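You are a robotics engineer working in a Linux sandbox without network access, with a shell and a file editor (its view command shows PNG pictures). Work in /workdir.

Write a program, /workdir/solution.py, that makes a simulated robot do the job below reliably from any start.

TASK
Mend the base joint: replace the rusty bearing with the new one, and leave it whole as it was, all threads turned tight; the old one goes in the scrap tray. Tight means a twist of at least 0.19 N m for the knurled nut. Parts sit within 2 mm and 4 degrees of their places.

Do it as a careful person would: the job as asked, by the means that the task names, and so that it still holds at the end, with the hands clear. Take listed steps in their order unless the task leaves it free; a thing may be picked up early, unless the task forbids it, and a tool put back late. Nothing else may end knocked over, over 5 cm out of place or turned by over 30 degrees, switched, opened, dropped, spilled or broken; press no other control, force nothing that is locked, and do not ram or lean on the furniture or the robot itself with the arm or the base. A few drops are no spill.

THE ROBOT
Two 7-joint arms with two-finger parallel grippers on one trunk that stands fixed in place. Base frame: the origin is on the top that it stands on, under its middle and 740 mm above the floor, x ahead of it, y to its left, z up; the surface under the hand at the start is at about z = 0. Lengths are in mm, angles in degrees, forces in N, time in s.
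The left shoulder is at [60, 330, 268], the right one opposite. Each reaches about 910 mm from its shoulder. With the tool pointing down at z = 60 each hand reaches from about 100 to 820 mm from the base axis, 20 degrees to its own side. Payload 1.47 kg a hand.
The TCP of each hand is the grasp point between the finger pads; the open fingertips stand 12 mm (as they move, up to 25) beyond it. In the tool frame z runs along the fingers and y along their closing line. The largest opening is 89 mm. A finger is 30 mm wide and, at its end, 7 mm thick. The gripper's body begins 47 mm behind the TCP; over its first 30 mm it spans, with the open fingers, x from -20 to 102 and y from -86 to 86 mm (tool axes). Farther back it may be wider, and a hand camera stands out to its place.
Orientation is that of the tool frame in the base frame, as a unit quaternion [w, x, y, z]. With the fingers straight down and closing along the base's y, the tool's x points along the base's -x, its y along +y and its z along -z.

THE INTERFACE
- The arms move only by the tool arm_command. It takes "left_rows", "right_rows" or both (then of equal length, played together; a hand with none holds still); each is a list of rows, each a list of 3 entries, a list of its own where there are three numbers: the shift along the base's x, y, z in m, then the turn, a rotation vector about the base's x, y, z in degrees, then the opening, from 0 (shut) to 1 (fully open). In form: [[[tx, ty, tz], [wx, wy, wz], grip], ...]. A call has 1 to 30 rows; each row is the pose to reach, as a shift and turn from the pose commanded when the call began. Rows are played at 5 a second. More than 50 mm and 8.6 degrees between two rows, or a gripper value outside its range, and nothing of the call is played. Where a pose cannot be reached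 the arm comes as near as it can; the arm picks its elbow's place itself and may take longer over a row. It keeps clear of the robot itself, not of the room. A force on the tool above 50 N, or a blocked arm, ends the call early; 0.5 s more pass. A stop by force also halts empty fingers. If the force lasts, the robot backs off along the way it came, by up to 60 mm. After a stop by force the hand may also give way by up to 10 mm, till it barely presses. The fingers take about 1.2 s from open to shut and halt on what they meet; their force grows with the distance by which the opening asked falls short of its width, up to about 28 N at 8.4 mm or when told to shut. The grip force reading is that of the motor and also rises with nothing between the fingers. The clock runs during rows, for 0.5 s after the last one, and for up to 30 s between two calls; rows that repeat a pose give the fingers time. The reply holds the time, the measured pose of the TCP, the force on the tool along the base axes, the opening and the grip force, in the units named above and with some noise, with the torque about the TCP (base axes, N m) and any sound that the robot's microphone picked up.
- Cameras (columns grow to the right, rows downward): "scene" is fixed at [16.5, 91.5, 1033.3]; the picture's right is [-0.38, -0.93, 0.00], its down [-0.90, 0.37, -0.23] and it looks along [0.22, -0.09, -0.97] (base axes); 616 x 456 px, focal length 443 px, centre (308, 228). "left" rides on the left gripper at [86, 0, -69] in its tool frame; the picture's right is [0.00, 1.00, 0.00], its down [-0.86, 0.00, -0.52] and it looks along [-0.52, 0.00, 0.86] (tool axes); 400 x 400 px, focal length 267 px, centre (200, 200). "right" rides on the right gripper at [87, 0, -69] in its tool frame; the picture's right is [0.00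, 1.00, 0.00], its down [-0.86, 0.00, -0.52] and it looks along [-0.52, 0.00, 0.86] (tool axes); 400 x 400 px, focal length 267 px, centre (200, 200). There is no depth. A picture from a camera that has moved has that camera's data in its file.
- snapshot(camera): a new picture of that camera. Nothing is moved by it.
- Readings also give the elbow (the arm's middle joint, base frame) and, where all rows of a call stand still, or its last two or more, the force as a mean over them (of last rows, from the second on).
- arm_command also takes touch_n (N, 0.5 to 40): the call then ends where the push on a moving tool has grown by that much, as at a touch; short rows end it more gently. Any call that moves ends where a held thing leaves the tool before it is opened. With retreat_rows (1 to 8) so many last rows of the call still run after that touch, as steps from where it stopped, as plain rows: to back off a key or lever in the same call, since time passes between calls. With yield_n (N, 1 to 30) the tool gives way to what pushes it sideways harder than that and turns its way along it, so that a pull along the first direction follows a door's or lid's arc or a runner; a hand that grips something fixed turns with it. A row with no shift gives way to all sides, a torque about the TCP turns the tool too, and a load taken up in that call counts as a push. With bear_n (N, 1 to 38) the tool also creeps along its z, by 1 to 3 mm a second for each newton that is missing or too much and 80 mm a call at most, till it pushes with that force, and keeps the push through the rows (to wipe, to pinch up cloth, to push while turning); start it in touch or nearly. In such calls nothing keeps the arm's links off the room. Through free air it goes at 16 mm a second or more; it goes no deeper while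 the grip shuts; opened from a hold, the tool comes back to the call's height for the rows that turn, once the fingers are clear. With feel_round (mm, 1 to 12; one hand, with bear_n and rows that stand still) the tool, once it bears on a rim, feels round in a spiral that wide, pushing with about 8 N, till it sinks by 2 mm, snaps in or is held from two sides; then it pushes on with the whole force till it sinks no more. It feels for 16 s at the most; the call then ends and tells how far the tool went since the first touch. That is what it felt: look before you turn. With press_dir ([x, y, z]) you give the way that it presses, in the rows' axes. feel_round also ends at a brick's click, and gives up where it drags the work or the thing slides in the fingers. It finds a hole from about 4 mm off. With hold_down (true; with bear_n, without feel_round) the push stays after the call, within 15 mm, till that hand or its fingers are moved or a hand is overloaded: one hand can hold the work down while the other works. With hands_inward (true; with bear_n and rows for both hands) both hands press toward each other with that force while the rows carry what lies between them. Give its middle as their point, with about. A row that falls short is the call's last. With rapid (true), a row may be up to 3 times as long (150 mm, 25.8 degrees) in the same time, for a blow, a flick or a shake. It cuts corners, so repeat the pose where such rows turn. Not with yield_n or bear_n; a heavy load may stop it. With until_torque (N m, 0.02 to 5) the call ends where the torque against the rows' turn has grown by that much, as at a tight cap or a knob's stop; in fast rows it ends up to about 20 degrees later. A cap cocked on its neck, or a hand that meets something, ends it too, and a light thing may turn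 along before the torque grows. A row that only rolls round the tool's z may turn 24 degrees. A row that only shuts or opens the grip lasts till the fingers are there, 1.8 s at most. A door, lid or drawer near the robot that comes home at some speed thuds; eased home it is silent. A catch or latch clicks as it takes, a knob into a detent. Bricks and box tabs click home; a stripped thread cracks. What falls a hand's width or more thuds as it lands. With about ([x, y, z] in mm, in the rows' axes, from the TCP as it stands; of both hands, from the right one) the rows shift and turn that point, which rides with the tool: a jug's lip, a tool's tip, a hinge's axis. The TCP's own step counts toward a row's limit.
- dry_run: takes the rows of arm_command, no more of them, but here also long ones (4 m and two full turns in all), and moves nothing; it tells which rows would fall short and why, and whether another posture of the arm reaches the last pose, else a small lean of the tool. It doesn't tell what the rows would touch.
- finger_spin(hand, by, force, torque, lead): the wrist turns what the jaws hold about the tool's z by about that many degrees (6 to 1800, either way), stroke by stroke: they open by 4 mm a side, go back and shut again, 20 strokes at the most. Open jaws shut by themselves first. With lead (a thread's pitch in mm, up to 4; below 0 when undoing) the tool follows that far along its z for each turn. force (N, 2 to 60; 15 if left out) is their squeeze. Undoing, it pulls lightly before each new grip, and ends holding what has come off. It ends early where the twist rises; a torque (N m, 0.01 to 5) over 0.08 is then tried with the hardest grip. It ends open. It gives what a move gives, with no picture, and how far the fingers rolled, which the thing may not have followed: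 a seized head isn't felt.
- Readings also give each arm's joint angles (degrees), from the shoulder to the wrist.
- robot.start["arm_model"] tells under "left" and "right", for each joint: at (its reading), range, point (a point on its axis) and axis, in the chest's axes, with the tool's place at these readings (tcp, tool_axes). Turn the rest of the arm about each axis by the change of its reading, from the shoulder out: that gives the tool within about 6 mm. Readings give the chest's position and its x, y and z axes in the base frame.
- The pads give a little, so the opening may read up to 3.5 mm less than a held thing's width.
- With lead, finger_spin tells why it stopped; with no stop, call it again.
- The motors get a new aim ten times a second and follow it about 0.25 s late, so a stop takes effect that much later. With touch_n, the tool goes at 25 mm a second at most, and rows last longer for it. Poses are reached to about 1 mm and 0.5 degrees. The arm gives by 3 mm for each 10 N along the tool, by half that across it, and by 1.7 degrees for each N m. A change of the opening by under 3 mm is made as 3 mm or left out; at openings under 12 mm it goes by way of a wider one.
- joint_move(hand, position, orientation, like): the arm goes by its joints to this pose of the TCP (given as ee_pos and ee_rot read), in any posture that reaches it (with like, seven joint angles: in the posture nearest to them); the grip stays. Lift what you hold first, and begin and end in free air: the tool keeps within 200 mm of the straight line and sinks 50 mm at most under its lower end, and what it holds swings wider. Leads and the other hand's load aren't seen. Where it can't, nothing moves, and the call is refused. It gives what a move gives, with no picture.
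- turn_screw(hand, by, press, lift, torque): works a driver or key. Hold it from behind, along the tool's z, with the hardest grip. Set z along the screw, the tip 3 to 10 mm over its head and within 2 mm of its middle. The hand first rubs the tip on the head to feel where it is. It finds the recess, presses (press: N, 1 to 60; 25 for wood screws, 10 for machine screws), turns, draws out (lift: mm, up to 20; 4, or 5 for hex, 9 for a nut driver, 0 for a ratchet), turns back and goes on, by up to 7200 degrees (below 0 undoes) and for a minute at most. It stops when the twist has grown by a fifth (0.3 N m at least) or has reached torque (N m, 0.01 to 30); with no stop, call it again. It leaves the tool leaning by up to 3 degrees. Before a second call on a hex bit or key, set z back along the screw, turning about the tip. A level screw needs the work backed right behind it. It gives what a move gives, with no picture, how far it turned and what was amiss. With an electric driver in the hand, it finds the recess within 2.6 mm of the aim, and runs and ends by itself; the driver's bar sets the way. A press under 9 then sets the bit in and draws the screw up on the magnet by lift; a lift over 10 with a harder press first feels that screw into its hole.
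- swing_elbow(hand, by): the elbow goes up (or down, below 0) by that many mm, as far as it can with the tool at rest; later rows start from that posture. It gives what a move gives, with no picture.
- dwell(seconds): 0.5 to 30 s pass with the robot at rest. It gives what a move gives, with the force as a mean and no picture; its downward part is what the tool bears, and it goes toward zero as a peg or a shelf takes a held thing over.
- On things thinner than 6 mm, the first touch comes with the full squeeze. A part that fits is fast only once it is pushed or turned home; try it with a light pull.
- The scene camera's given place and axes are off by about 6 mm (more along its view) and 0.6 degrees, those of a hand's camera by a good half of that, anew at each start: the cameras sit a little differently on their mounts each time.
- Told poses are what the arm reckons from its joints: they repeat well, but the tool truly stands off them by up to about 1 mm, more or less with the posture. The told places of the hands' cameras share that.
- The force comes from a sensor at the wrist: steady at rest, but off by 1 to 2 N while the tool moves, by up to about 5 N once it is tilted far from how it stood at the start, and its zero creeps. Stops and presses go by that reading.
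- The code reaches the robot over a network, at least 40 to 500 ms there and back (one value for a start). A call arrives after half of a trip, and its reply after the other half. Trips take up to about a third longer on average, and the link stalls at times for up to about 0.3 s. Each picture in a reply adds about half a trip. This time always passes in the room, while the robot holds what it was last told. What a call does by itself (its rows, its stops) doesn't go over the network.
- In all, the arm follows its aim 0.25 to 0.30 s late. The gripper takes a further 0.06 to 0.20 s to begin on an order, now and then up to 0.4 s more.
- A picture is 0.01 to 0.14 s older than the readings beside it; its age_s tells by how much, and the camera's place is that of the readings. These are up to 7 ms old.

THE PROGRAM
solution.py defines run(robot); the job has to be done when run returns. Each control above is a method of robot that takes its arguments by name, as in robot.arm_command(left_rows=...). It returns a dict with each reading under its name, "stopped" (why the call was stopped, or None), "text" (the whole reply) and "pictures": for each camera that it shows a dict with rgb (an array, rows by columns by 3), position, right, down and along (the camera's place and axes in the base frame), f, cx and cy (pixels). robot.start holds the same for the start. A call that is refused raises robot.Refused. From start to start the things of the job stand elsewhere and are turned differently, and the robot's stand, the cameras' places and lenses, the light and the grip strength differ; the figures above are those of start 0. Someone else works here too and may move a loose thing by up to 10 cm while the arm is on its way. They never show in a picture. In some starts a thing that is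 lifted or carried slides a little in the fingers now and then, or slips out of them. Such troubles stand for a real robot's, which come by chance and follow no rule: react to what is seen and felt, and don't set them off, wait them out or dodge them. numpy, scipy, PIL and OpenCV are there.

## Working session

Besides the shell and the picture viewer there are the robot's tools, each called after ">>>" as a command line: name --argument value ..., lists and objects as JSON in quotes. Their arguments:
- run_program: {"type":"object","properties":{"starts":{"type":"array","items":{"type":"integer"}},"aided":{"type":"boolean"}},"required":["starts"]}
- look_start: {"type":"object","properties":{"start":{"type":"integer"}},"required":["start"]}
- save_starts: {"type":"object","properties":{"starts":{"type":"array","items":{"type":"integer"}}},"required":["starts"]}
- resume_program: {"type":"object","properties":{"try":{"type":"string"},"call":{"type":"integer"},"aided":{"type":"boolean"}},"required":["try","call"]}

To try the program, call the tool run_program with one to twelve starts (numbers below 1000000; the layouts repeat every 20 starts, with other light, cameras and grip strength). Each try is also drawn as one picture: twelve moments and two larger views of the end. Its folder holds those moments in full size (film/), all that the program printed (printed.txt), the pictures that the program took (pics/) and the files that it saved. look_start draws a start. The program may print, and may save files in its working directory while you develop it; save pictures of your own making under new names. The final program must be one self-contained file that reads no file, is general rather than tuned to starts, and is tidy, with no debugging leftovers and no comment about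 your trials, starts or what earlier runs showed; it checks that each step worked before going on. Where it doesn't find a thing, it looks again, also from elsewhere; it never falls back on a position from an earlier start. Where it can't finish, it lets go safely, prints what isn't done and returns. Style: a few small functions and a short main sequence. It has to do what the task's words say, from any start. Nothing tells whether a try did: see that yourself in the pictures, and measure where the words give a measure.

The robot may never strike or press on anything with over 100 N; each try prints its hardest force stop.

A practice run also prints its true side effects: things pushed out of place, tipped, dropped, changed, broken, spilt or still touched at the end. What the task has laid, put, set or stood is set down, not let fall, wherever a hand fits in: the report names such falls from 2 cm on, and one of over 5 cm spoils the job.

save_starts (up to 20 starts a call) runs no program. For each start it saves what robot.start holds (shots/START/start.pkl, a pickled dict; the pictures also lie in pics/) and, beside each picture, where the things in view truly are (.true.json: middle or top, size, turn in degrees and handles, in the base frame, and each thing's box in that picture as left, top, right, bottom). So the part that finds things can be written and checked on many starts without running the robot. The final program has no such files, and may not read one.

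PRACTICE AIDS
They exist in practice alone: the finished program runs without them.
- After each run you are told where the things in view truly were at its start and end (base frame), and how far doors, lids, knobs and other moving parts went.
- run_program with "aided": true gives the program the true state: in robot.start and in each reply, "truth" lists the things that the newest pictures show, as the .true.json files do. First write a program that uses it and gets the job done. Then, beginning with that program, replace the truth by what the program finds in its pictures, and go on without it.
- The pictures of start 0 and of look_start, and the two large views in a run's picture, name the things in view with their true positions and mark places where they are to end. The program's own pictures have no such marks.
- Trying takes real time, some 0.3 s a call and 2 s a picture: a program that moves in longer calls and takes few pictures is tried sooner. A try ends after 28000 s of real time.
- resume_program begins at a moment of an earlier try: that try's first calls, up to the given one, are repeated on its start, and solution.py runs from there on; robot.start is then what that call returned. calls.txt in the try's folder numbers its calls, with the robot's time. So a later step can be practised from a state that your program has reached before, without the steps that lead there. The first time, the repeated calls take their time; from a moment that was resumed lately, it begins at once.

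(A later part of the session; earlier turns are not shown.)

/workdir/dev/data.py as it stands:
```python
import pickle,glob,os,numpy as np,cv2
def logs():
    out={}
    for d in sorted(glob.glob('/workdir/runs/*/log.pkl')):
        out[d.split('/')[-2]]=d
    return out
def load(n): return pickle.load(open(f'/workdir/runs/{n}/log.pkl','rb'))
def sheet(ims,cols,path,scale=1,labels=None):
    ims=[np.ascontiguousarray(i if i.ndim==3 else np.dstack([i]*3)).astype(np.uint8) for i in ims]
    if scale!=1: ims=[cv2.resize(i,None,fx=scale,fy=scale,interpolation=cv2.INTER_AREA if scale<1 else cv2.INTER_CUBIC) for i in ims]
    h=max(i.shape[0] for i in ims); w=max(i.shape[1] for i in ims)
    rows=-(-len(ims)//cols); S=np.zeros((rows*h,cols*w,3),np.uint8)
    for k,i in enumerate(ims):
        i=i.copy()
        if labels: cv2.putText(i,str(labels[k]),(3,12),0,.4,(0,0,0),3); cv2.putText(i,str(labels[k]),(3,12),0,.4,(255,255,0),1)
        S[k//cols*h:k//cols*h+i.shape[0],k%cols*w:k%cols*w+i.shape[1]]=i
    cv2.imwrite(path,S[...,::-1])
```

View /tmp/a.png

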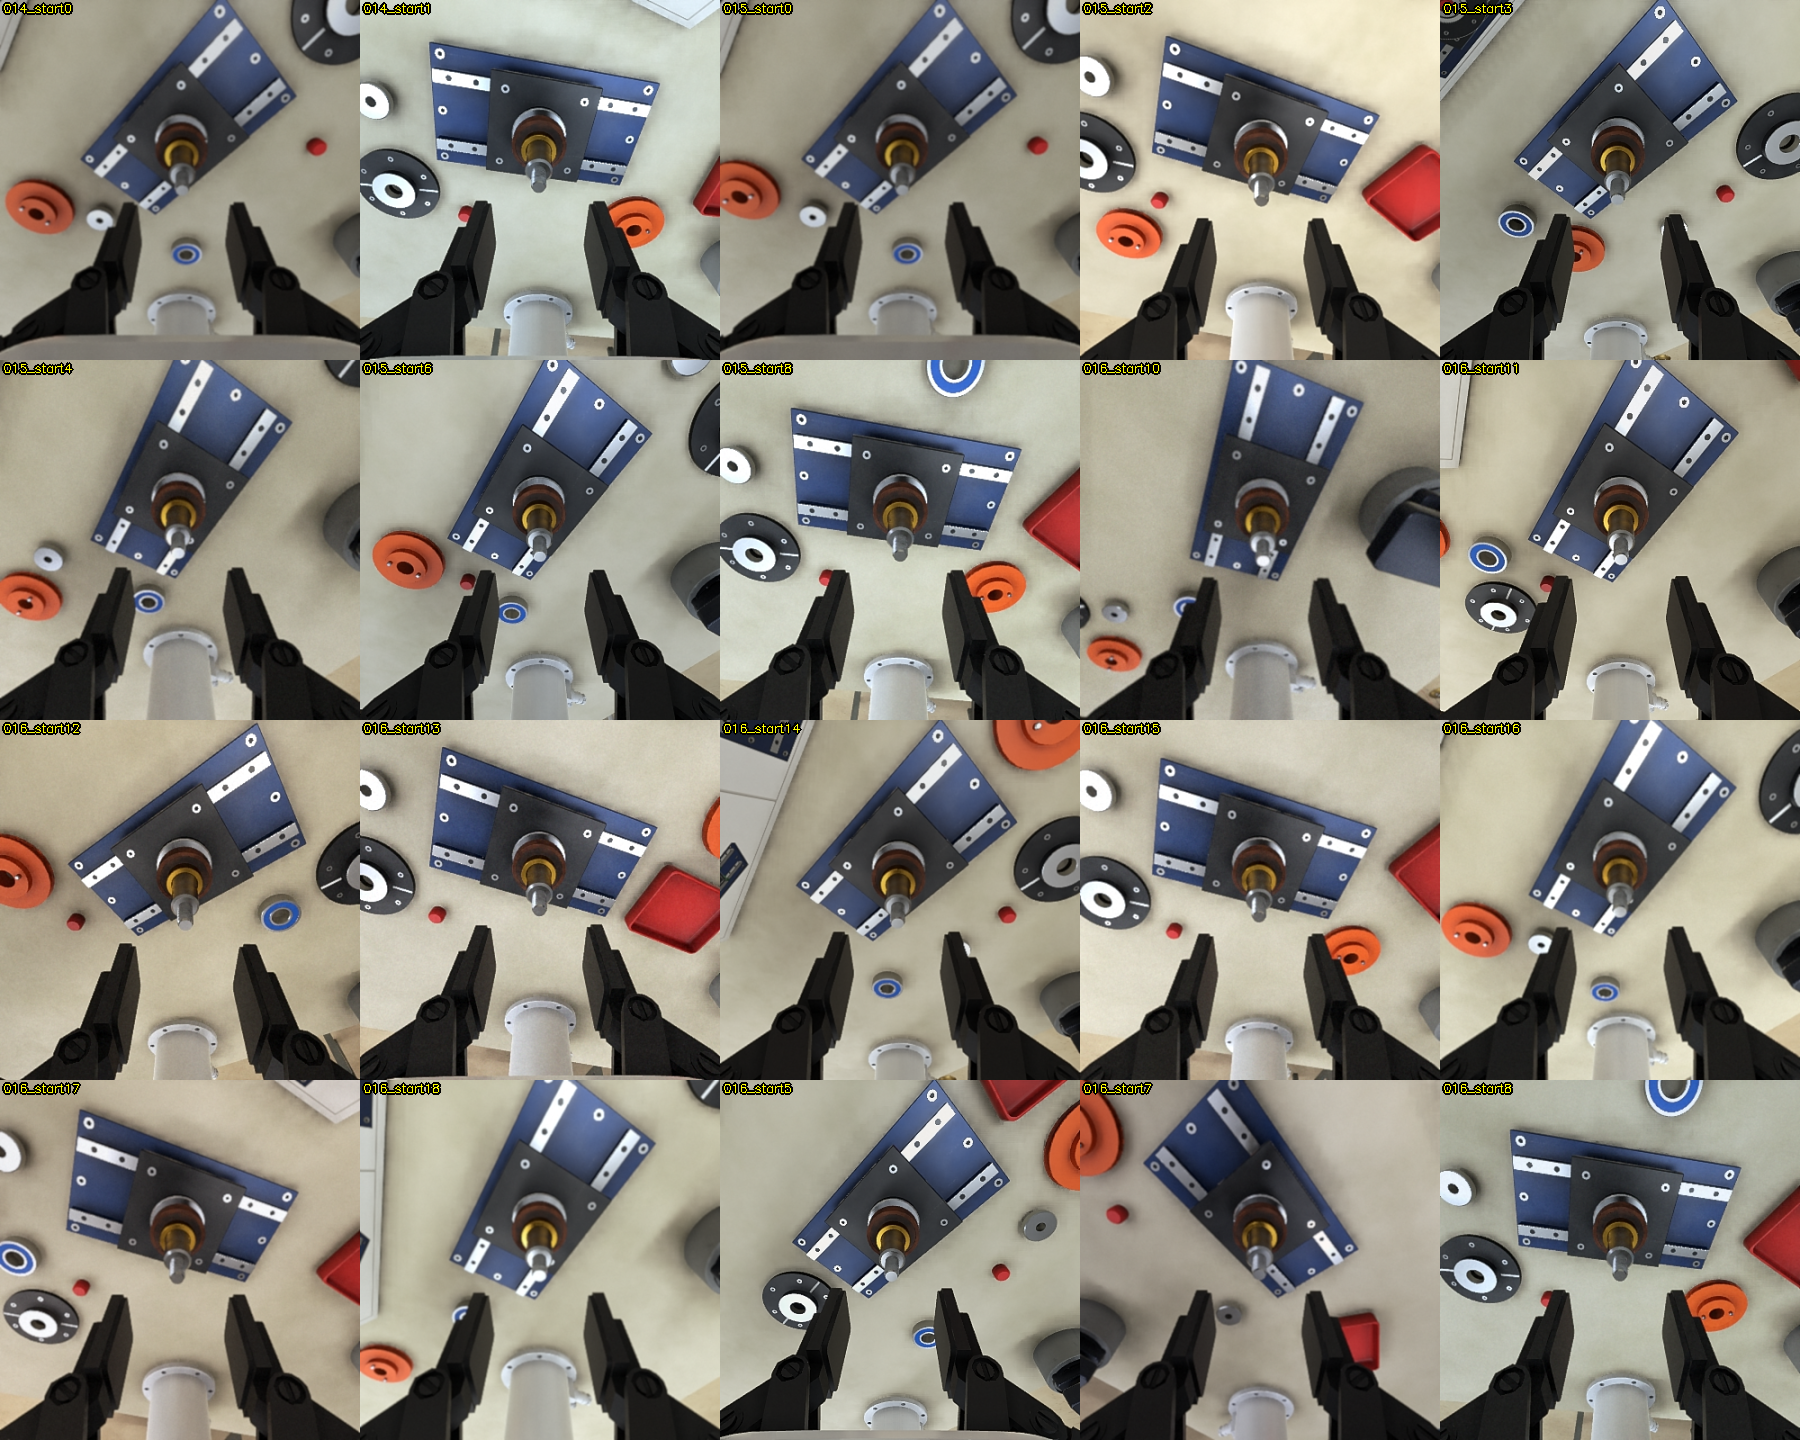

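View /tmp/b.png

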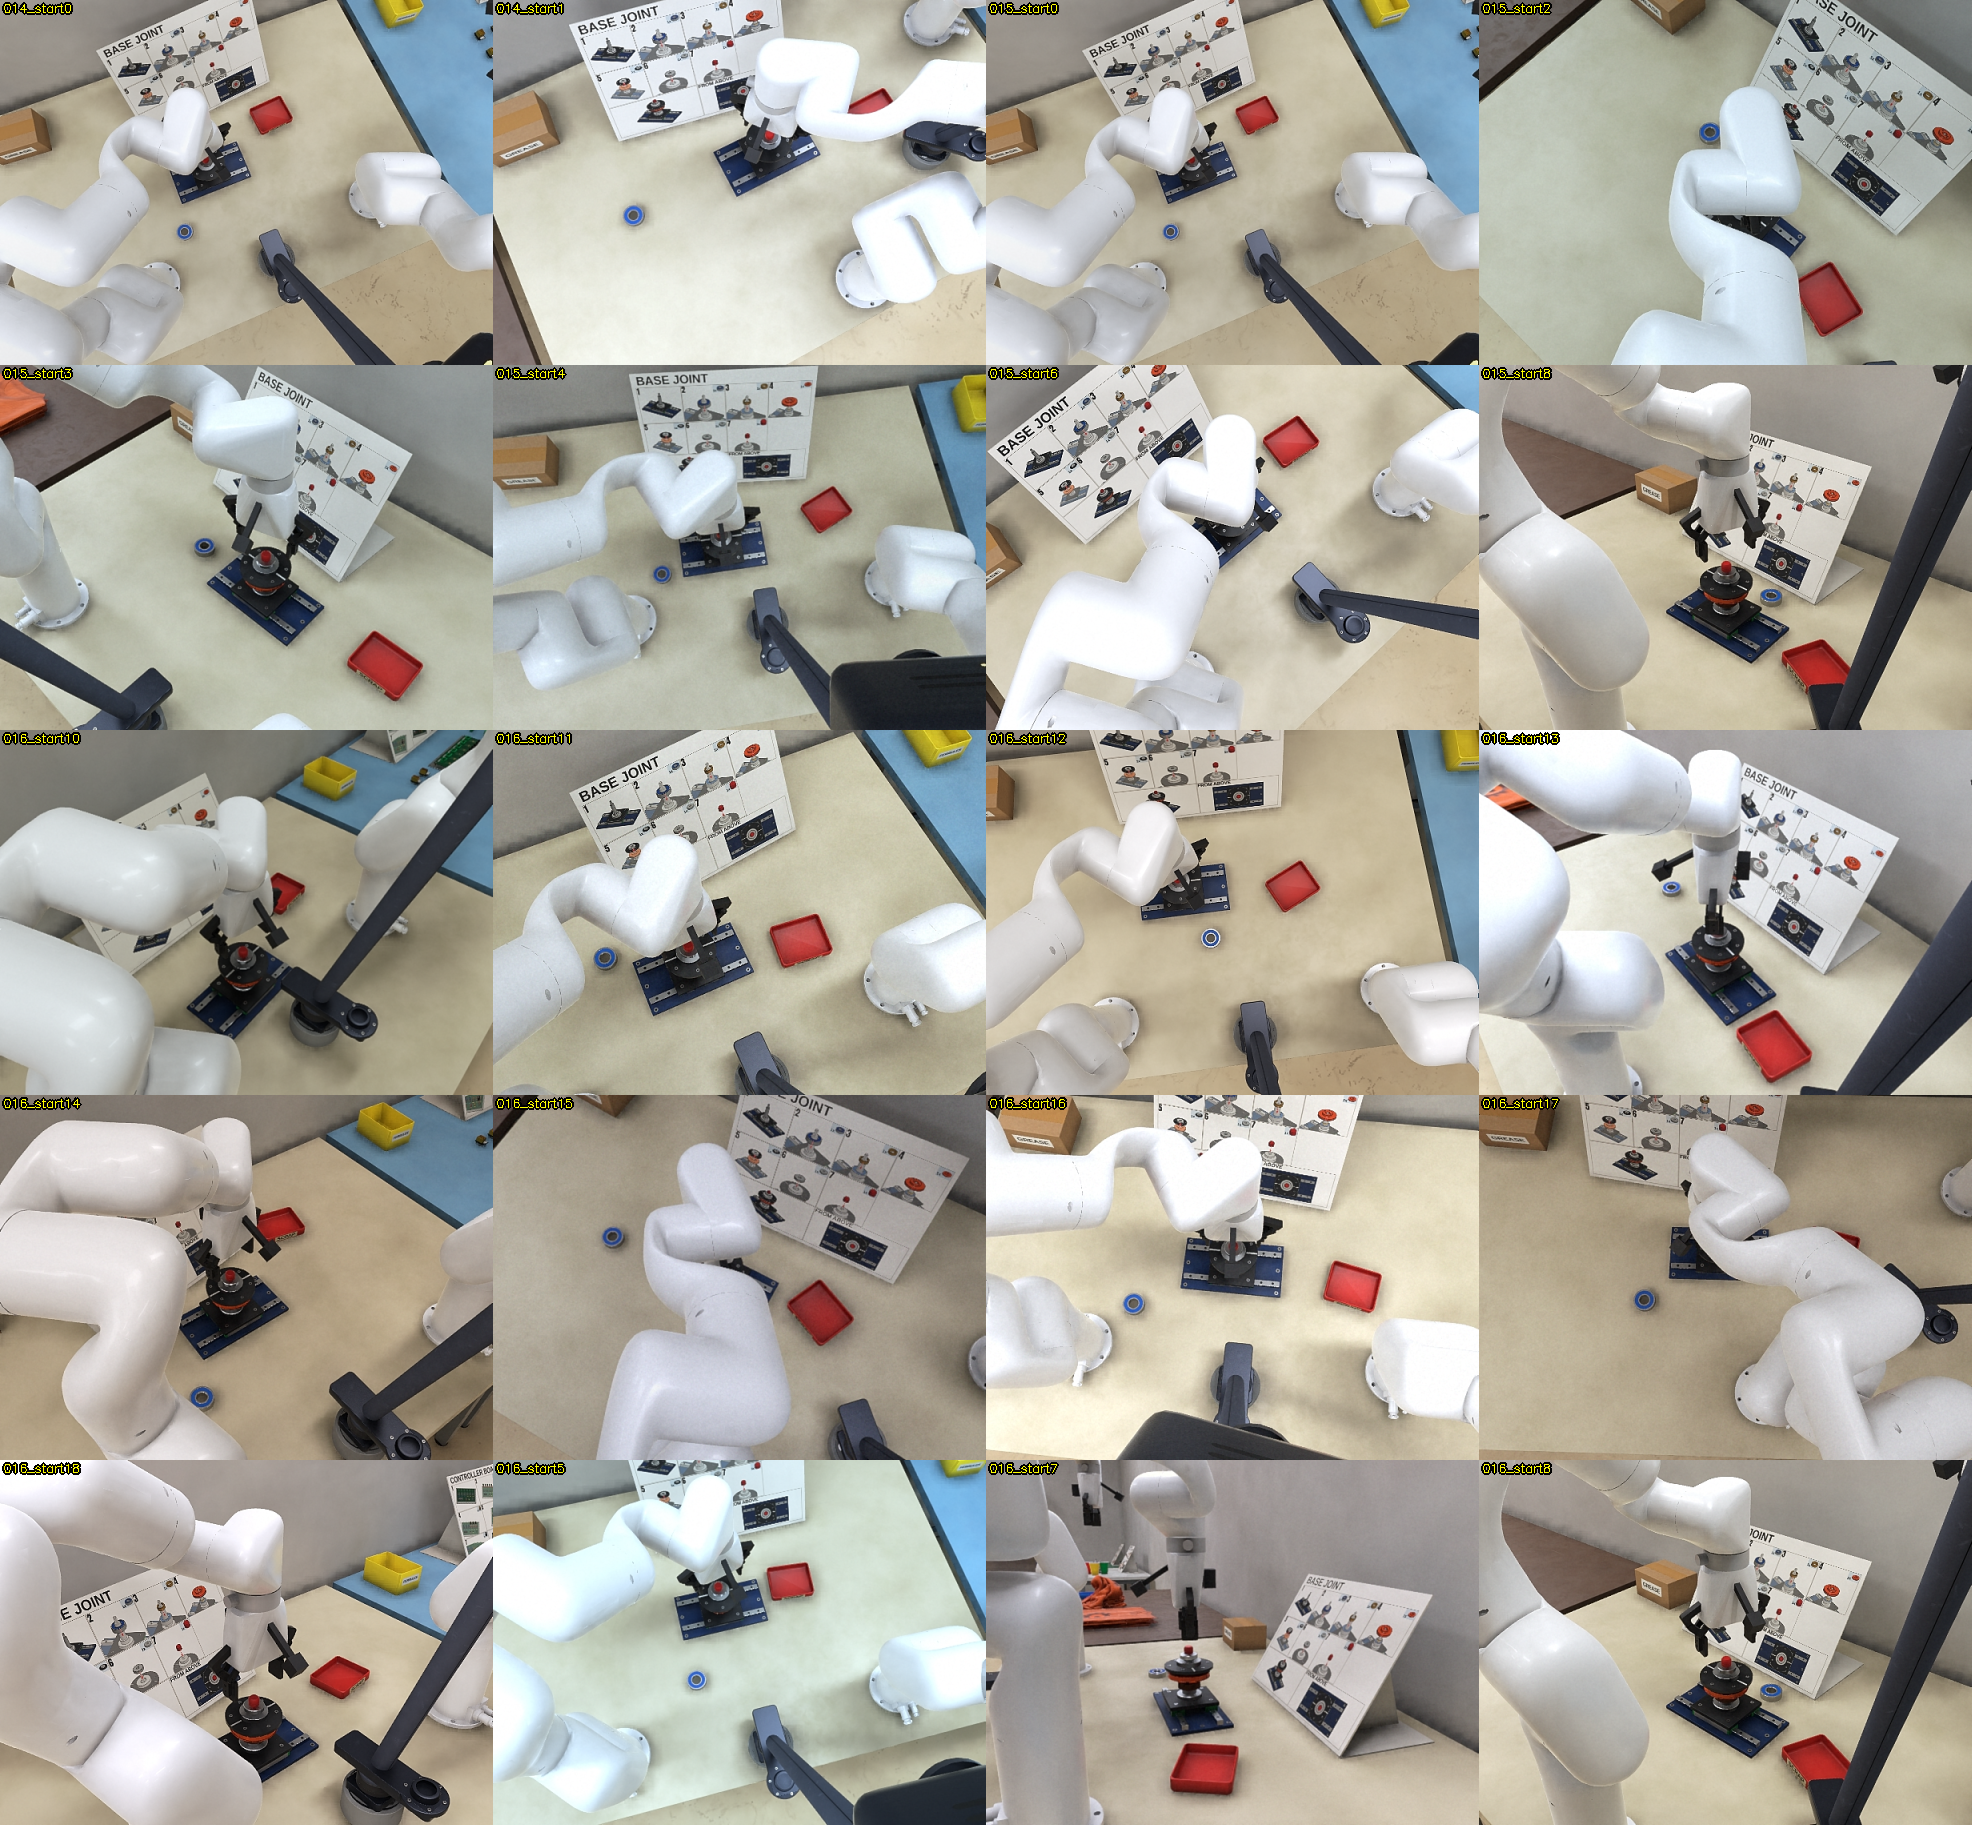

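```bash
cd /workdir/dev && python - <<'E'
from data import *
ims=[];lab=[]
for n in ('015_start2','016_start12'):
    L=load(n)
    for p in ('dust cap','knurled nut','brass spacer','new bearing'):
        for tag,box in (('look80:',(150,130,100)),('lifted:',(140,220,120))):
            s=[e for e in L if e['tag']==tag+p]
            x,y,w=box
            if tag=='look80:':
                e=s[-1]; pc=e['pic']; t=[t for t in e['truth'] if t['name']==p][0]; d=np.array(t['centre'])-pc['position']
                x=int(pc['cx']+pc['f']*(d@pc['right'])/(d@pc['along'])-w/2); y=int(pc['cy']+pc['f']*(d@pc['down'])/(d@pc['along'])-w/2)
            ims.append(cv2.resize(s[-1]['pic']['rgb'][y:y+w,x:x+w],(440,440),interpolation=cv2.INTER_CUBIC)); lab.append(tag+p)
sheet(ims,4,'/tmp/a.png',1,lab)
print({k:v for k,v in L[1]['pic'].items() if k!='rgb'})
E
```

```text
{'position': array([282.8,  92.9, 368.3]), 'right': array([-0.4412,  0.8974,  0.0046]), 'down': array([0.7698, 0.3759, 0.5158]), 'along': array([ 0.4611,  0.2311, -0.8567]), 'f': 266.6, 'cx': 200.0, 'cy': 200.0, 'age_s': 0.102}
```

View /tmp/a.png

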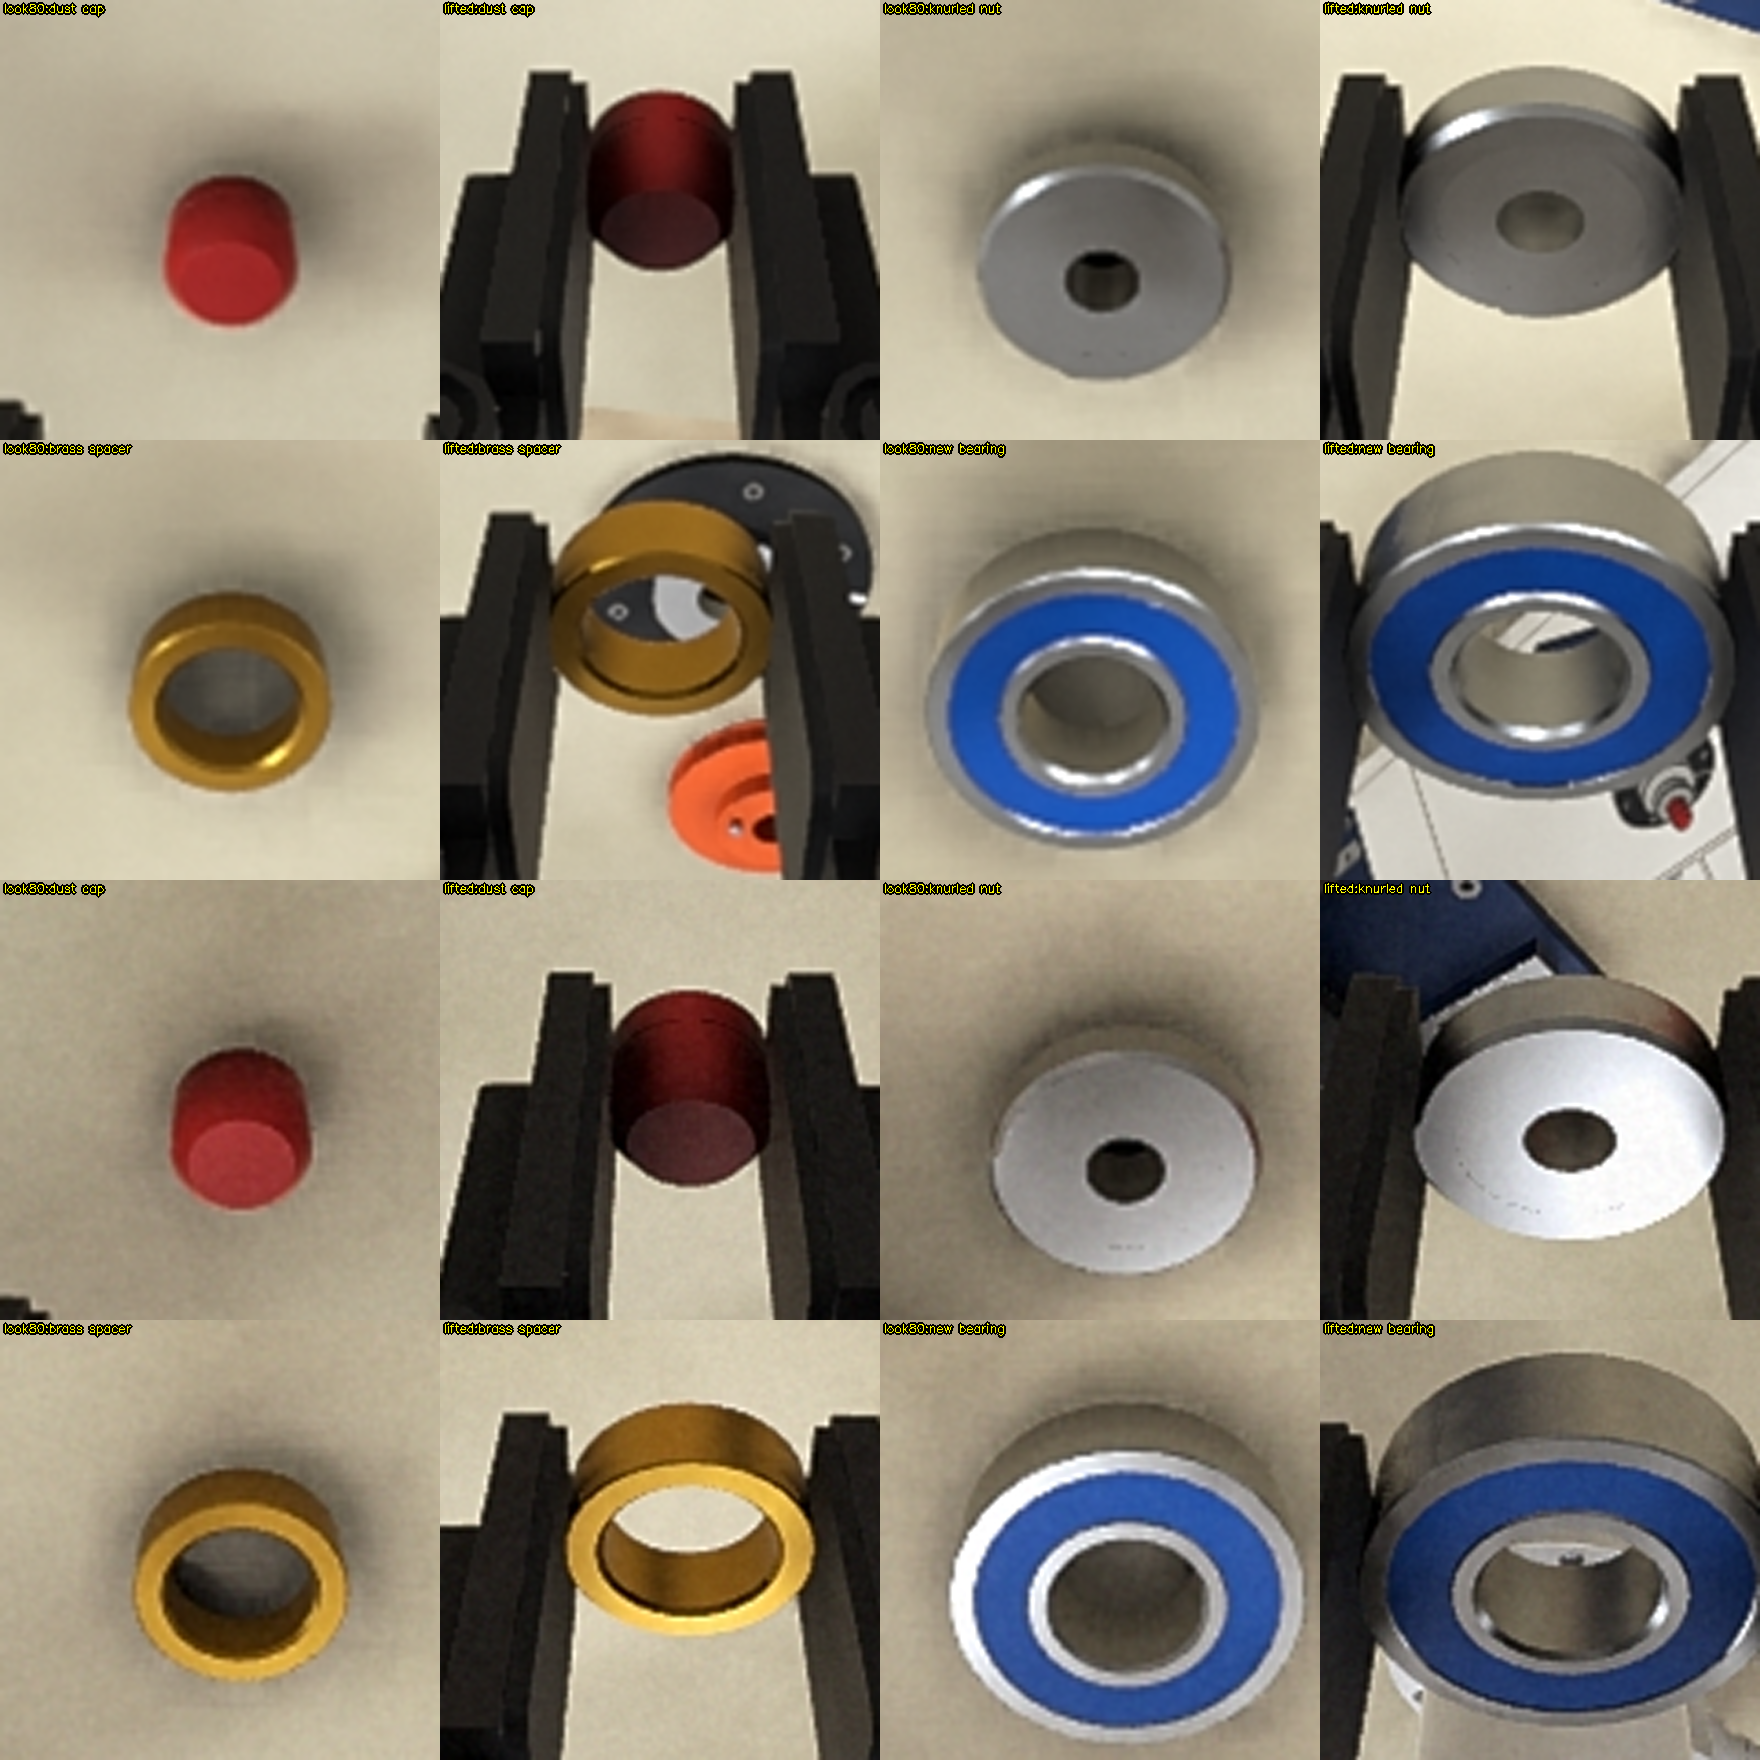

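```bash
cd /workdir/dev && cat > v0.py <<'E'
import numpy as np, cv2
from scipy.spatial.transform import Rotation
from scipy.optimize import least_squares
np.set_printoptions(precision=2,suppress=True,linewidth=150)
class View:
    def __init__(s,pic,fix=np.zeros(6)):
        s.pic=pic; s.rgb=pic['rgb'].astype(np.float32)
        s.f=pic['f']; s.c=np.array([pic['cx'],pic['cy']])-.5; s.set(fix)
    def set(s,fix):
        A=np.array([s.pic[k] for k in('right','down','along')],float)
        s.origin=np.array(s.pic['position'],float)+fix[:3]@A
        s.axes=Rotation.from_rotvec(fix[3:],degrees=True).as_matrix()@A
    def pixels(s,P):
        q=(P-s.origin)@s.axes.T
        return s.c+s.f*q[...,:2]/np.maximum(q[...,2:],1e-3)
    def sample(s,im,px):
        return cv2.remap(im,px.astype(np.float32),None,cv2.INTER_LINEAR)
def unit(a): a=np.radians(a); return np.stack([np.cos(a),np.sin(a)],-1)
def ortho(v,xy,yaw,z,half,res):
    g=np.arange(-half,half,res)+res/2; A,B=np.meshgrid(g,-g)
    P=np.asarray(xy)[:2]+A[...,None]*unit(yaw)+B[...,None]*unit(yaw+90)
    return v.sample(v.rgb,v.pixels(np.dstack([P,np.full(A.shape,z)])))
E
python - <<'E'
from data import *; from v0 import *
L=load('015_start2'); t=[t for t in L[0]['truth'] if t['name']=='turntable plate'][0]
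S=[e for e in L if e['tag']=='survey']
ims=[ortho(View(S[k]['pic']),t['centre'],t['yaw'],z,h,h/300) for z,h,k in ((8,120,0),(8,120,2),(8,120,3),(100,60,4),(100,60,5),(100,60,6))]
sheet(ims,3,'/tmp/a.png')
E
```

```text
(no output)
```

View /tmp/a.png

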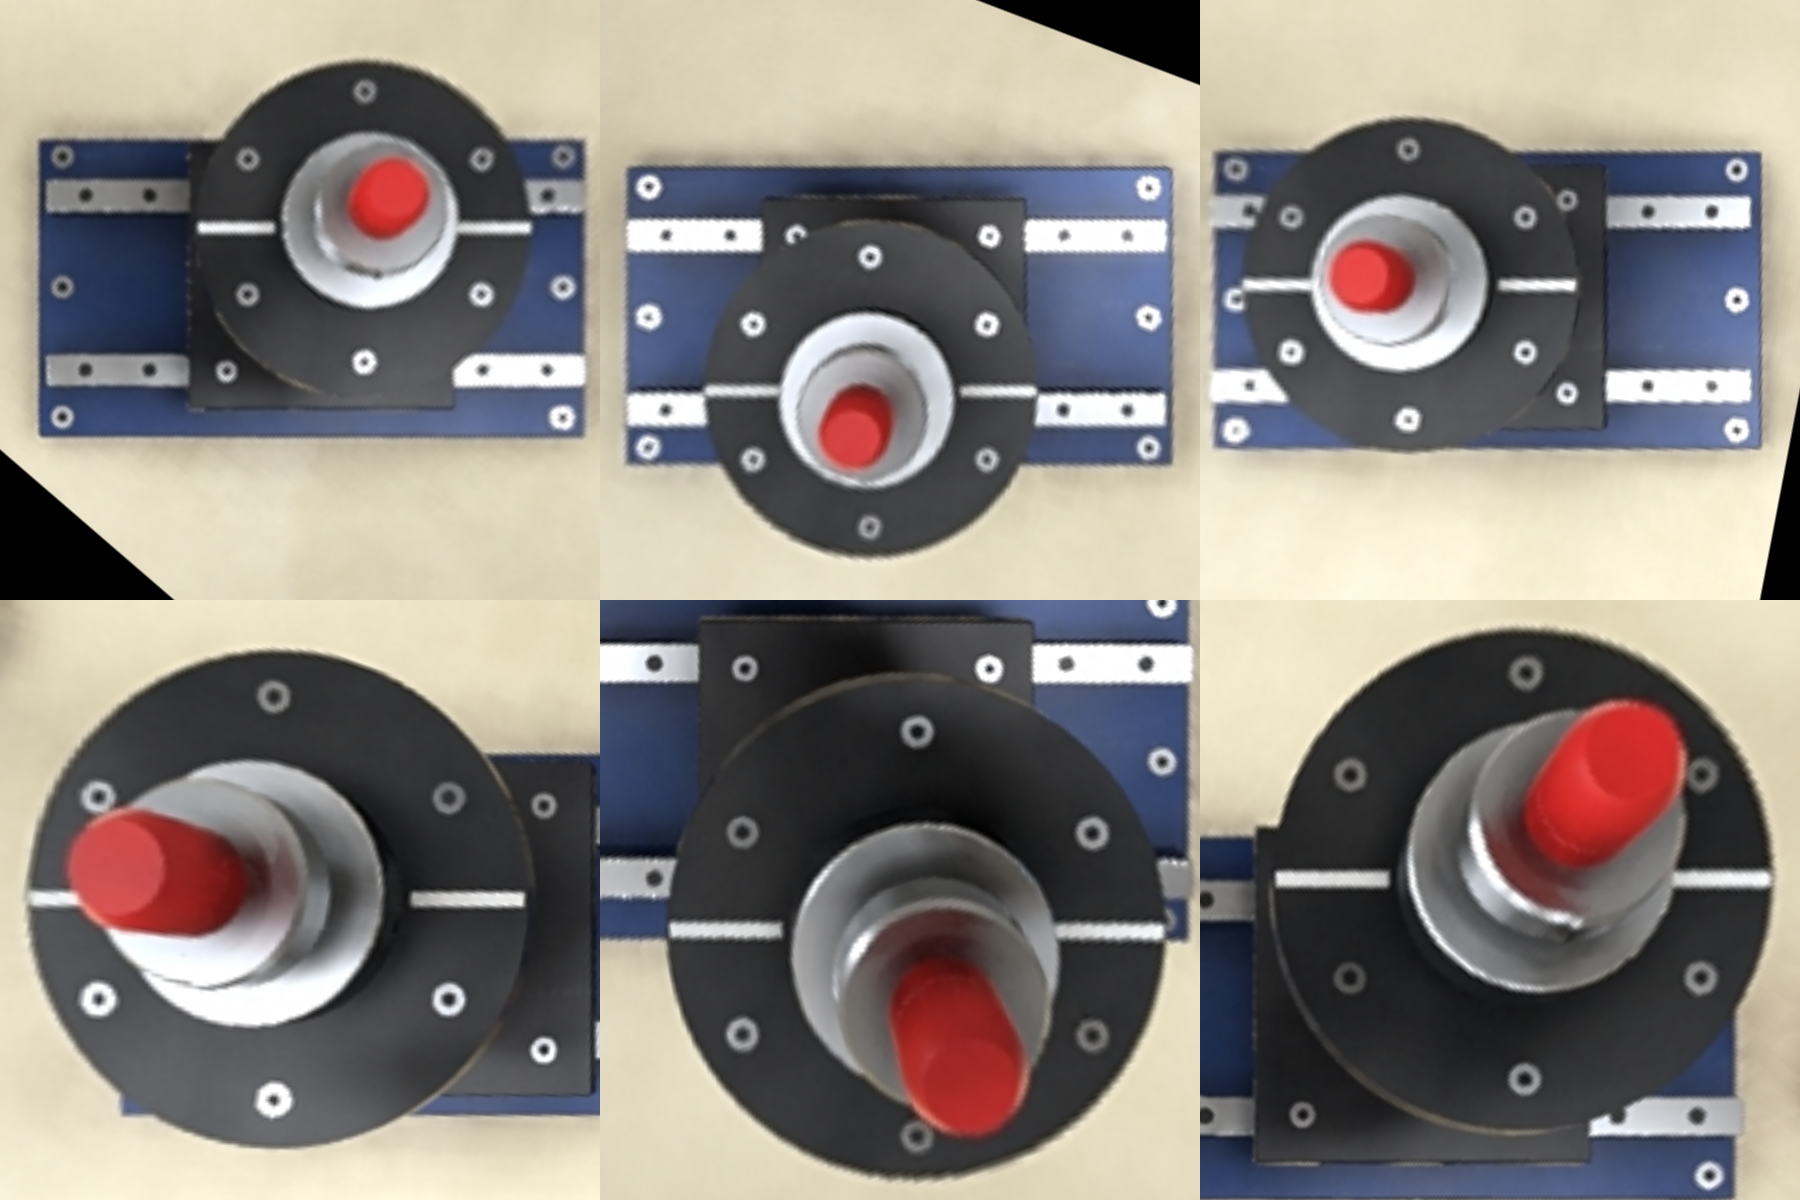

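```bash
cd /workdir/dev && cat >> v0.py <<'E'
ANG=np.arange(0,360,7.5)
def ring(r,h,ang=ANG): return np.c_[r*unit(ang),np.full(len(ang),h)]
def contrast(v,C,circles,d=.8,k=25):
    # C: M x 3 feet
    inner=np.vstack([ring(r-d,h) for r,h in circles]); outer=np.vstack([ring(r+d,h) for r,h in circles])
    a,b=(v.sample(v.rgb,v.pixels(C[:,None]+p)) for p in (inner,outer))
    c=np.linalg.norm(a-b,axis=-1)
    return (c/(c+k)).mean(1)
def grid(half,step,zs=(0,)):
    g=np.arange(-half,half+1e-6,step); return np.array(np.meshgrid(g,g,zs)).reshape(3,-1).T
def peak(f,c,half=8,step=1,fine=.05):
    c=np.array(c,float)
    while True:
        C=c+grid(half,step); s=f(C); c=C[s.argmax()]
        if step<fine*2: return c,s.max()
        half,step=step,step/3
PLATE=[(50,0),(50,6),(25,15.5)]
def backproject(v,px,z):
    d=np.r_[(px-v.c)/v.f,1]@v.axes; return v.origin+d*(z-v.origin[2])/d[2]
def calibrate(pics,xy,verbose=False,circles=PLATE):
    fix=np.zeros(6); V=[View(p) for p in pics]; xy=np.array(xy[:2],float)
    for it,half in enumerate((14,3,2)):
        px=[v.pixels(peak(lambda C:contrast(v,C,circles,d=1 if it else 1.5),np.r_[xy,95],half)[0]+[0,0,6]) for v in V]
        def res(p):
            for v in V: v.set(p[:6])
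            return np.r_[np.concatenate([backproject(v,q,101)[:2]-p[6:] for v,q in zip(V,px)])/.25,p[:6]/[3,3,3,.3,.3,.3]]
        r=least_squares(res,np.r_[fix,xy],loss='soft_l1'); fix,xy=r.x[:6],r.x[6:]; e=res(r.x)[:-6]*.25
        if verbose: print(it,fix,xy,'rms',np.sqrt((e**2).mean()).round(2),'max',abs(e).max().round(2))
    return fix,xy,e
E
python - <<'E'
from data import *; from v0 import *
import time
cal={}
for n in logs():
    L=load(n); t=[t for t in L[0]['truth'] if t['name']=='turntable plate'][0]
    S=[e for e in L if e['tag']=='survey'][:7]
    if len(S)<7: continue
    fix,xy,e=calibrate([s['pic'] for s in S],t['centre'])
    cal[n]=(S[0]['hand'],fix,xy)
    print(n,S[0]['hand'],fix,xy-t['centre'][:2],'rms %.2f max %.2f'%(np.sqrt((e**2).mean()),abs(e).max()))
pickle.dump(cal,open('cal.pkl','wb'))
E
```

```text
014_start0 left [-0.37  2.24 -2.04 -0.19  0.37  0.15] [-0.2  -1.22] rms 0.38 max 0.73
014_start1 left [-0.33  5.4  -1.39 -0.1   0.01 -0.01] [-0.5   0.56] rms 0.32 max 0.90
015_start0 left [-3.65  1.49 -0.28 -0.15 -0.22 -0.17] [-0.07 -0.95] rms 0.85 max 2.25
015_start2 left [ 0.16 -1.87 -4.08 -0.66  0.13  0.08] [-1.14 -0.4 ] rms 0.16 max 0.45
015_start3 left [ 0.74 -0.89 -2.29 -0.28 -0.06 -0.02] [0.7  0.35] rms 0.17 max 0.39
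015_start4 left [ 0.34  2.36 -3.02 -0.2   0.06  0.04] [-0.82  0.69] rms 0.21 max 0.55
015_start6 left [-1.94  1.02 -4.1  -0.3  -0.4  -0.2 ] [-0.31 -0.94] rms 0.18 max 0.45
015_start8 left [ 0.91  1.07 -0.28 -0.02  0.12  0.09] [-0.93  1.04] rms 0.29 max 0.72
016_start10 left [-2.35 -1.52 -3.29 -0.65  0.2   0.07] [-0.55  0.66] rms 0.24 max 0.38
016_start11 left [-1.17 -1.96 -0.86 -0.16 -0.08 -0.07] [-0.35  1.25] rms 0.16 max 0.44
016_start12 left [-2.97 -3.34  0.48 -0.11  0.3   0.09] [0.43 0.68] rms 0.71 max 1.99
016_start13 left [ 0.17  3.33 -2.13 -0.15 -0.1  -0.05] [-0.71  0.29] rms 0.22 max 0.39
016_start14 left [ 1.52  0.36 -2.46 -0.23  0.01  0.03] [ 0.68 -0.31] rms 0.34 max 0.95
016_start15 left [-0.23 -0.75 -2.82 -0.38  0.03  0.01] [0.83 0.53] rms 0.19 max 0.54
016_start16 left [-0.16  2.82 -4.01 -0.27 -0.08 -0.05] [ 1.18 -0.53] rms 0.19 max 0.36
016_start17 left [ 0.32 -0.59 -0.25 -0.08 -0.16 -0.07] [-0.83  1.76] rms 0.21 max 0.47
016_start18 left [ 0.71  0.2  -1.79 -0.16 -0.01  0.02] [ 1.67 -0.47] rms 0.27 max 0.63
016_start5 left [ 4.28 -0.77 -3.13 -0.34 -0.04  0.02] [0.26 2.37] rms 0.36 max 0.75
016_start7 right [ 1.45  1.1  -2.48 -0.18  0.39  0.2 ] [-0.19  1.11] rms 0.21 max 0.42
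016_start8 left [ 0.28  1.39 -0.62 -0.05 -0.05 -0.03] [-0.98  1.05] rms 0.28 max 0.85
```

```bash
cd /workdir/dev && cat > ba.py <<'E'
from data import *; from v0 import *
cal=pickle.load(open('cal.pkl','rb'))
def screws(g):
    rp,zp,bx,by,zb,cx,cy,zc=g
    return np.array([[*(rp*unit(30+60*k)),zp] for k in range(6)]+[[a*bx,b*by,zb] for a in(-1,1) for b in(-1,0,1)]+[[a*cx,b*cy,zc] for a in(-1,1) for b in(-1,1)])
def place(P,xy,yaw): return Rotation.from_euler('z',yaw,degrees=True).apply(P)+[*xy,0]
def spot(v,C):
    g=v.rgb[...,0].copy(); A=np.arange(0,360,30)
    a=v.sample(g,v.pixels(C[:,None]+ring(2.3,0,A))); b=v.sample(g,v.pixels(C[:,None]+ring(4.3,0,A)))
    return ((a-b).mean(1)-(a-b).std(1)*.5)
G0=np.array([40,101,100,52,8,35,35,38.]); obs={}
for n,(hand,fix,xy) in cal.items():
    L=load(n); yaw=[t for t in L[0]['truth'] if t['name']=='turntable plate'][0]['yaw']
    S=[e for e in L if e['tag']=='survey'][:7]; O=[]
    for k,s in enumerate(S):
        v=View(s['pic'],fix)
        for j,p in enumerate(place(screws(G0),xy,yaw)):
            c,sc=peak(lambda C:spot(v,C),p,4,.5)
            if sc>18: O.append((k,j,v.pixels(c)))
    obs[n]=(S,O,np.r_[fix,xy,yaw,yaw])
def res1(p,g,S,O):
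    P=np.vstack([place(screws(g)[:6],p[6:8],p[8]),place(screws(g)[6:],p[6:8]+p[10:12],p[9])])+[0,0,p[12]]
    V=[View(s['pic'],p[:6]) for s in S]
    return np.r_[np.concatenate([V[k].pixels(P[j])-q for k,j,q in O])/.3,p[:6]/[3,3,3,.4,.4,.4],p[10:12]/1,p[12]/.7]
out={}
for n,(S,O,p) in obs.items():
    r=least_squares(lambda x:np.r_[res1(x[:13],x[13:],S,O),(x[13:]-G0)/[.2,3,.2,2,3,2,2,3]],np.r_[p,0,0,0,G0],loss='cauchy')
    e=r.fun[:2*len(O)]*.3; print(n,len(O),r.x[:6],r.x[6:8]-p[6:8],r.x[10:12],r.x[13:],'med %.2f'%np.median(abs(e))); out[n]=r.x
print(np.median([x for x in out.values()],0)); pickle.dump(out,open('ba.pkl','wb'))
E
time python ba.py
```

```text
014_start0 88 [-1.56  2.69 -8.19 -0.12  0.16  0.02] [-0.15  0.23] [-0.01 -0.01] [ 40.   100.3   99.91  52.01   7.49  35.95  36.04  31.44] med 0.10
014_start1 75 [-0.26  4.97  0.28 -0.03  0.01 -0.02] [-0.28  0.1 ] [ 0.21 -0.06] [ 39.9  102.55 100.14  51.77   7.98  36.    36.16  35.48] med 0.20
015_start0 85 [-1.64  2.76 -8.3  -0.14  0.16 -0.02] [-0.39 -0.06] [-0.06 -0.05] [ 39.99 100.39  99.91  51.93   7.66  35.95  35.99  31.18] med 0.14
015_start2 86 [ 0.01 -4.37 -2.24 -0.23  0.1   0.06] [-0.08  0.03] [ 0.08 -0.11] [ 39.96 101.05  99.73  51.81   8.32  35.94  35.83  31.93] med 0.16
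015_start3 86 [ 1.15 -2.42 -2.03 -0.08  0.03  0.03] [0.03 0.09] [-0.04  0.04] [ 39.91 101.39  99.97  51.9    8.56  35.99  35.93  32.4 ] med 0.14
015_start4 82 [ 0.64  1.33 -1.88 -0.04  0.09  0.11] [ 0.   -0.06] [0.01 0.02] [ 40.01 101.92 101.22  51.94   6.12  36.    36.13  33.  ] med 0.12
015_start6 79 [-2.07 -1.57 -4.46  0.22 -0.43 -0.17] [-0.2  -0.21] [-0.11 -0.23] [ 40.04 101.25  99.85  52.03   8.89  35.94  36.14  33.24] med 0.17
015_start8 79 [ 0.86  1.23 -0.56  0.08  0.09  0.11] [-0.3   0.03] [ 0.04 -0.1 ] [ 39.97 103.73 100.04  51.51   7.14  36.05  36.04  34.85] med 0.19
016_start10 80 [-2.45 -3.41 -2.08 -0.34  0.17  0.1 ] [ 0.06 -0.07] [-0.04 -0.04] [ 39.88 101.54 100.04  51.79   8.01  36.    35.93  32.65] med 0.16
016_start11 79 [-1.1  -0.24 -1.13 -0.3  -0.1  -0.1 ] [-0.03 -0.17] [-0.16  0.17] [ 39.95 105.37  99.92  51.45   6.18  36.02  35.99  37.14] med 0.20
016_start12 86 [-2.47 -3.28  2.86 -0.03  0.47 -0.02] [-0.07 -0.06] [-0.13  0.11] [ 39.99 105.19 100.    48.81   8.97  36.38  36.04  37.55] med 0.21
016_start13 85 [ 0.2   1.25 -1.57  0.17 -0.14  0.01] [-0.2  -0.03] [0.13 0.07] [ 40.   100.74  99.95  52.1    7.83  35.99  36.01  31.57] med 0.17
016_start14 83 [ 1.51 -1.66 -1.25  0.1  -0.01  0.01] [-0.07 -0.28] [-0.1  -0.08] [ 39.98 101.32  99.87  51.76   8.48  35.98  35.98  32.36] med 0.19
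016_start15 87 [-0.3  -2.46 -3.38  0.02 -0.    0.01] [-0.11 -0.1 ] [-0.02  0.12] [ 39.99 101.52  99.95  52.01   8.83  36.07  35.92  32.61] med 0.12
016_start16 79 [-0.59  0.46 -0.55 -0.05 -0.17 -0.14] [ 0.06 -0.13] [-0.12  0.19] [ 39.99 100.21  96.96  49.85   9.04  36.19  36.18  32.32] med 0.13
016_start17 79 [ 0.43  1.07 -0.42 -0.18 -0.14 -0.07] [-0.31  0.07] [-0.02  0.1 ] [ 39.97 105.92  99.94  52.97   4.72  36.05  36.02  37.45] med 0.17
016_start18 86 [ 0.43  0.27  0.6  -0.2  -0.08  0.01] [-0.12 -0.18] [0.28 0.1 ] [ 40.02 102.81  99.98  48.81   8.24  36.09  35.83  32.2 ] med 0.22
016_start5 90 [ 3.76  1.64 -9.36 -0.3  -0.17 -0.  ] [-0.12  0.1 ] [-0.17  0.22] [ 40.   102.81 100.16  52.16   9.67  36.04  36.19  33.56] med 0.17
016_start7 85 [ 1.87 -1.15 -2.66  0.2   0.49  0.17] [ 0.06 -0.11] [-0.06 -0.12] [ 39.99 101.16  99.88  51.73   8.3   35.94  35.95  31.84] med 0.16
016_start8 84 [0.88 0.55 0.66 0.07 0.07 0.07] [-0.33  0.17] [ 0.06 -0.08] [ 40.   102.31  99.93  52.18   8.77  36.    36.09  33.38] med 0.25
[  0.11   0.36  -1.73  -0.04   0.02   0.01 345.73  79.18 -90.16 -90.24  -0.03   0.01  -0.04  39.99 101.53  99.95  51.86   8.27  36.    36.02  32.63]
real	0m26.036s
user	0m25.842s
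sys	0m0.380s
```

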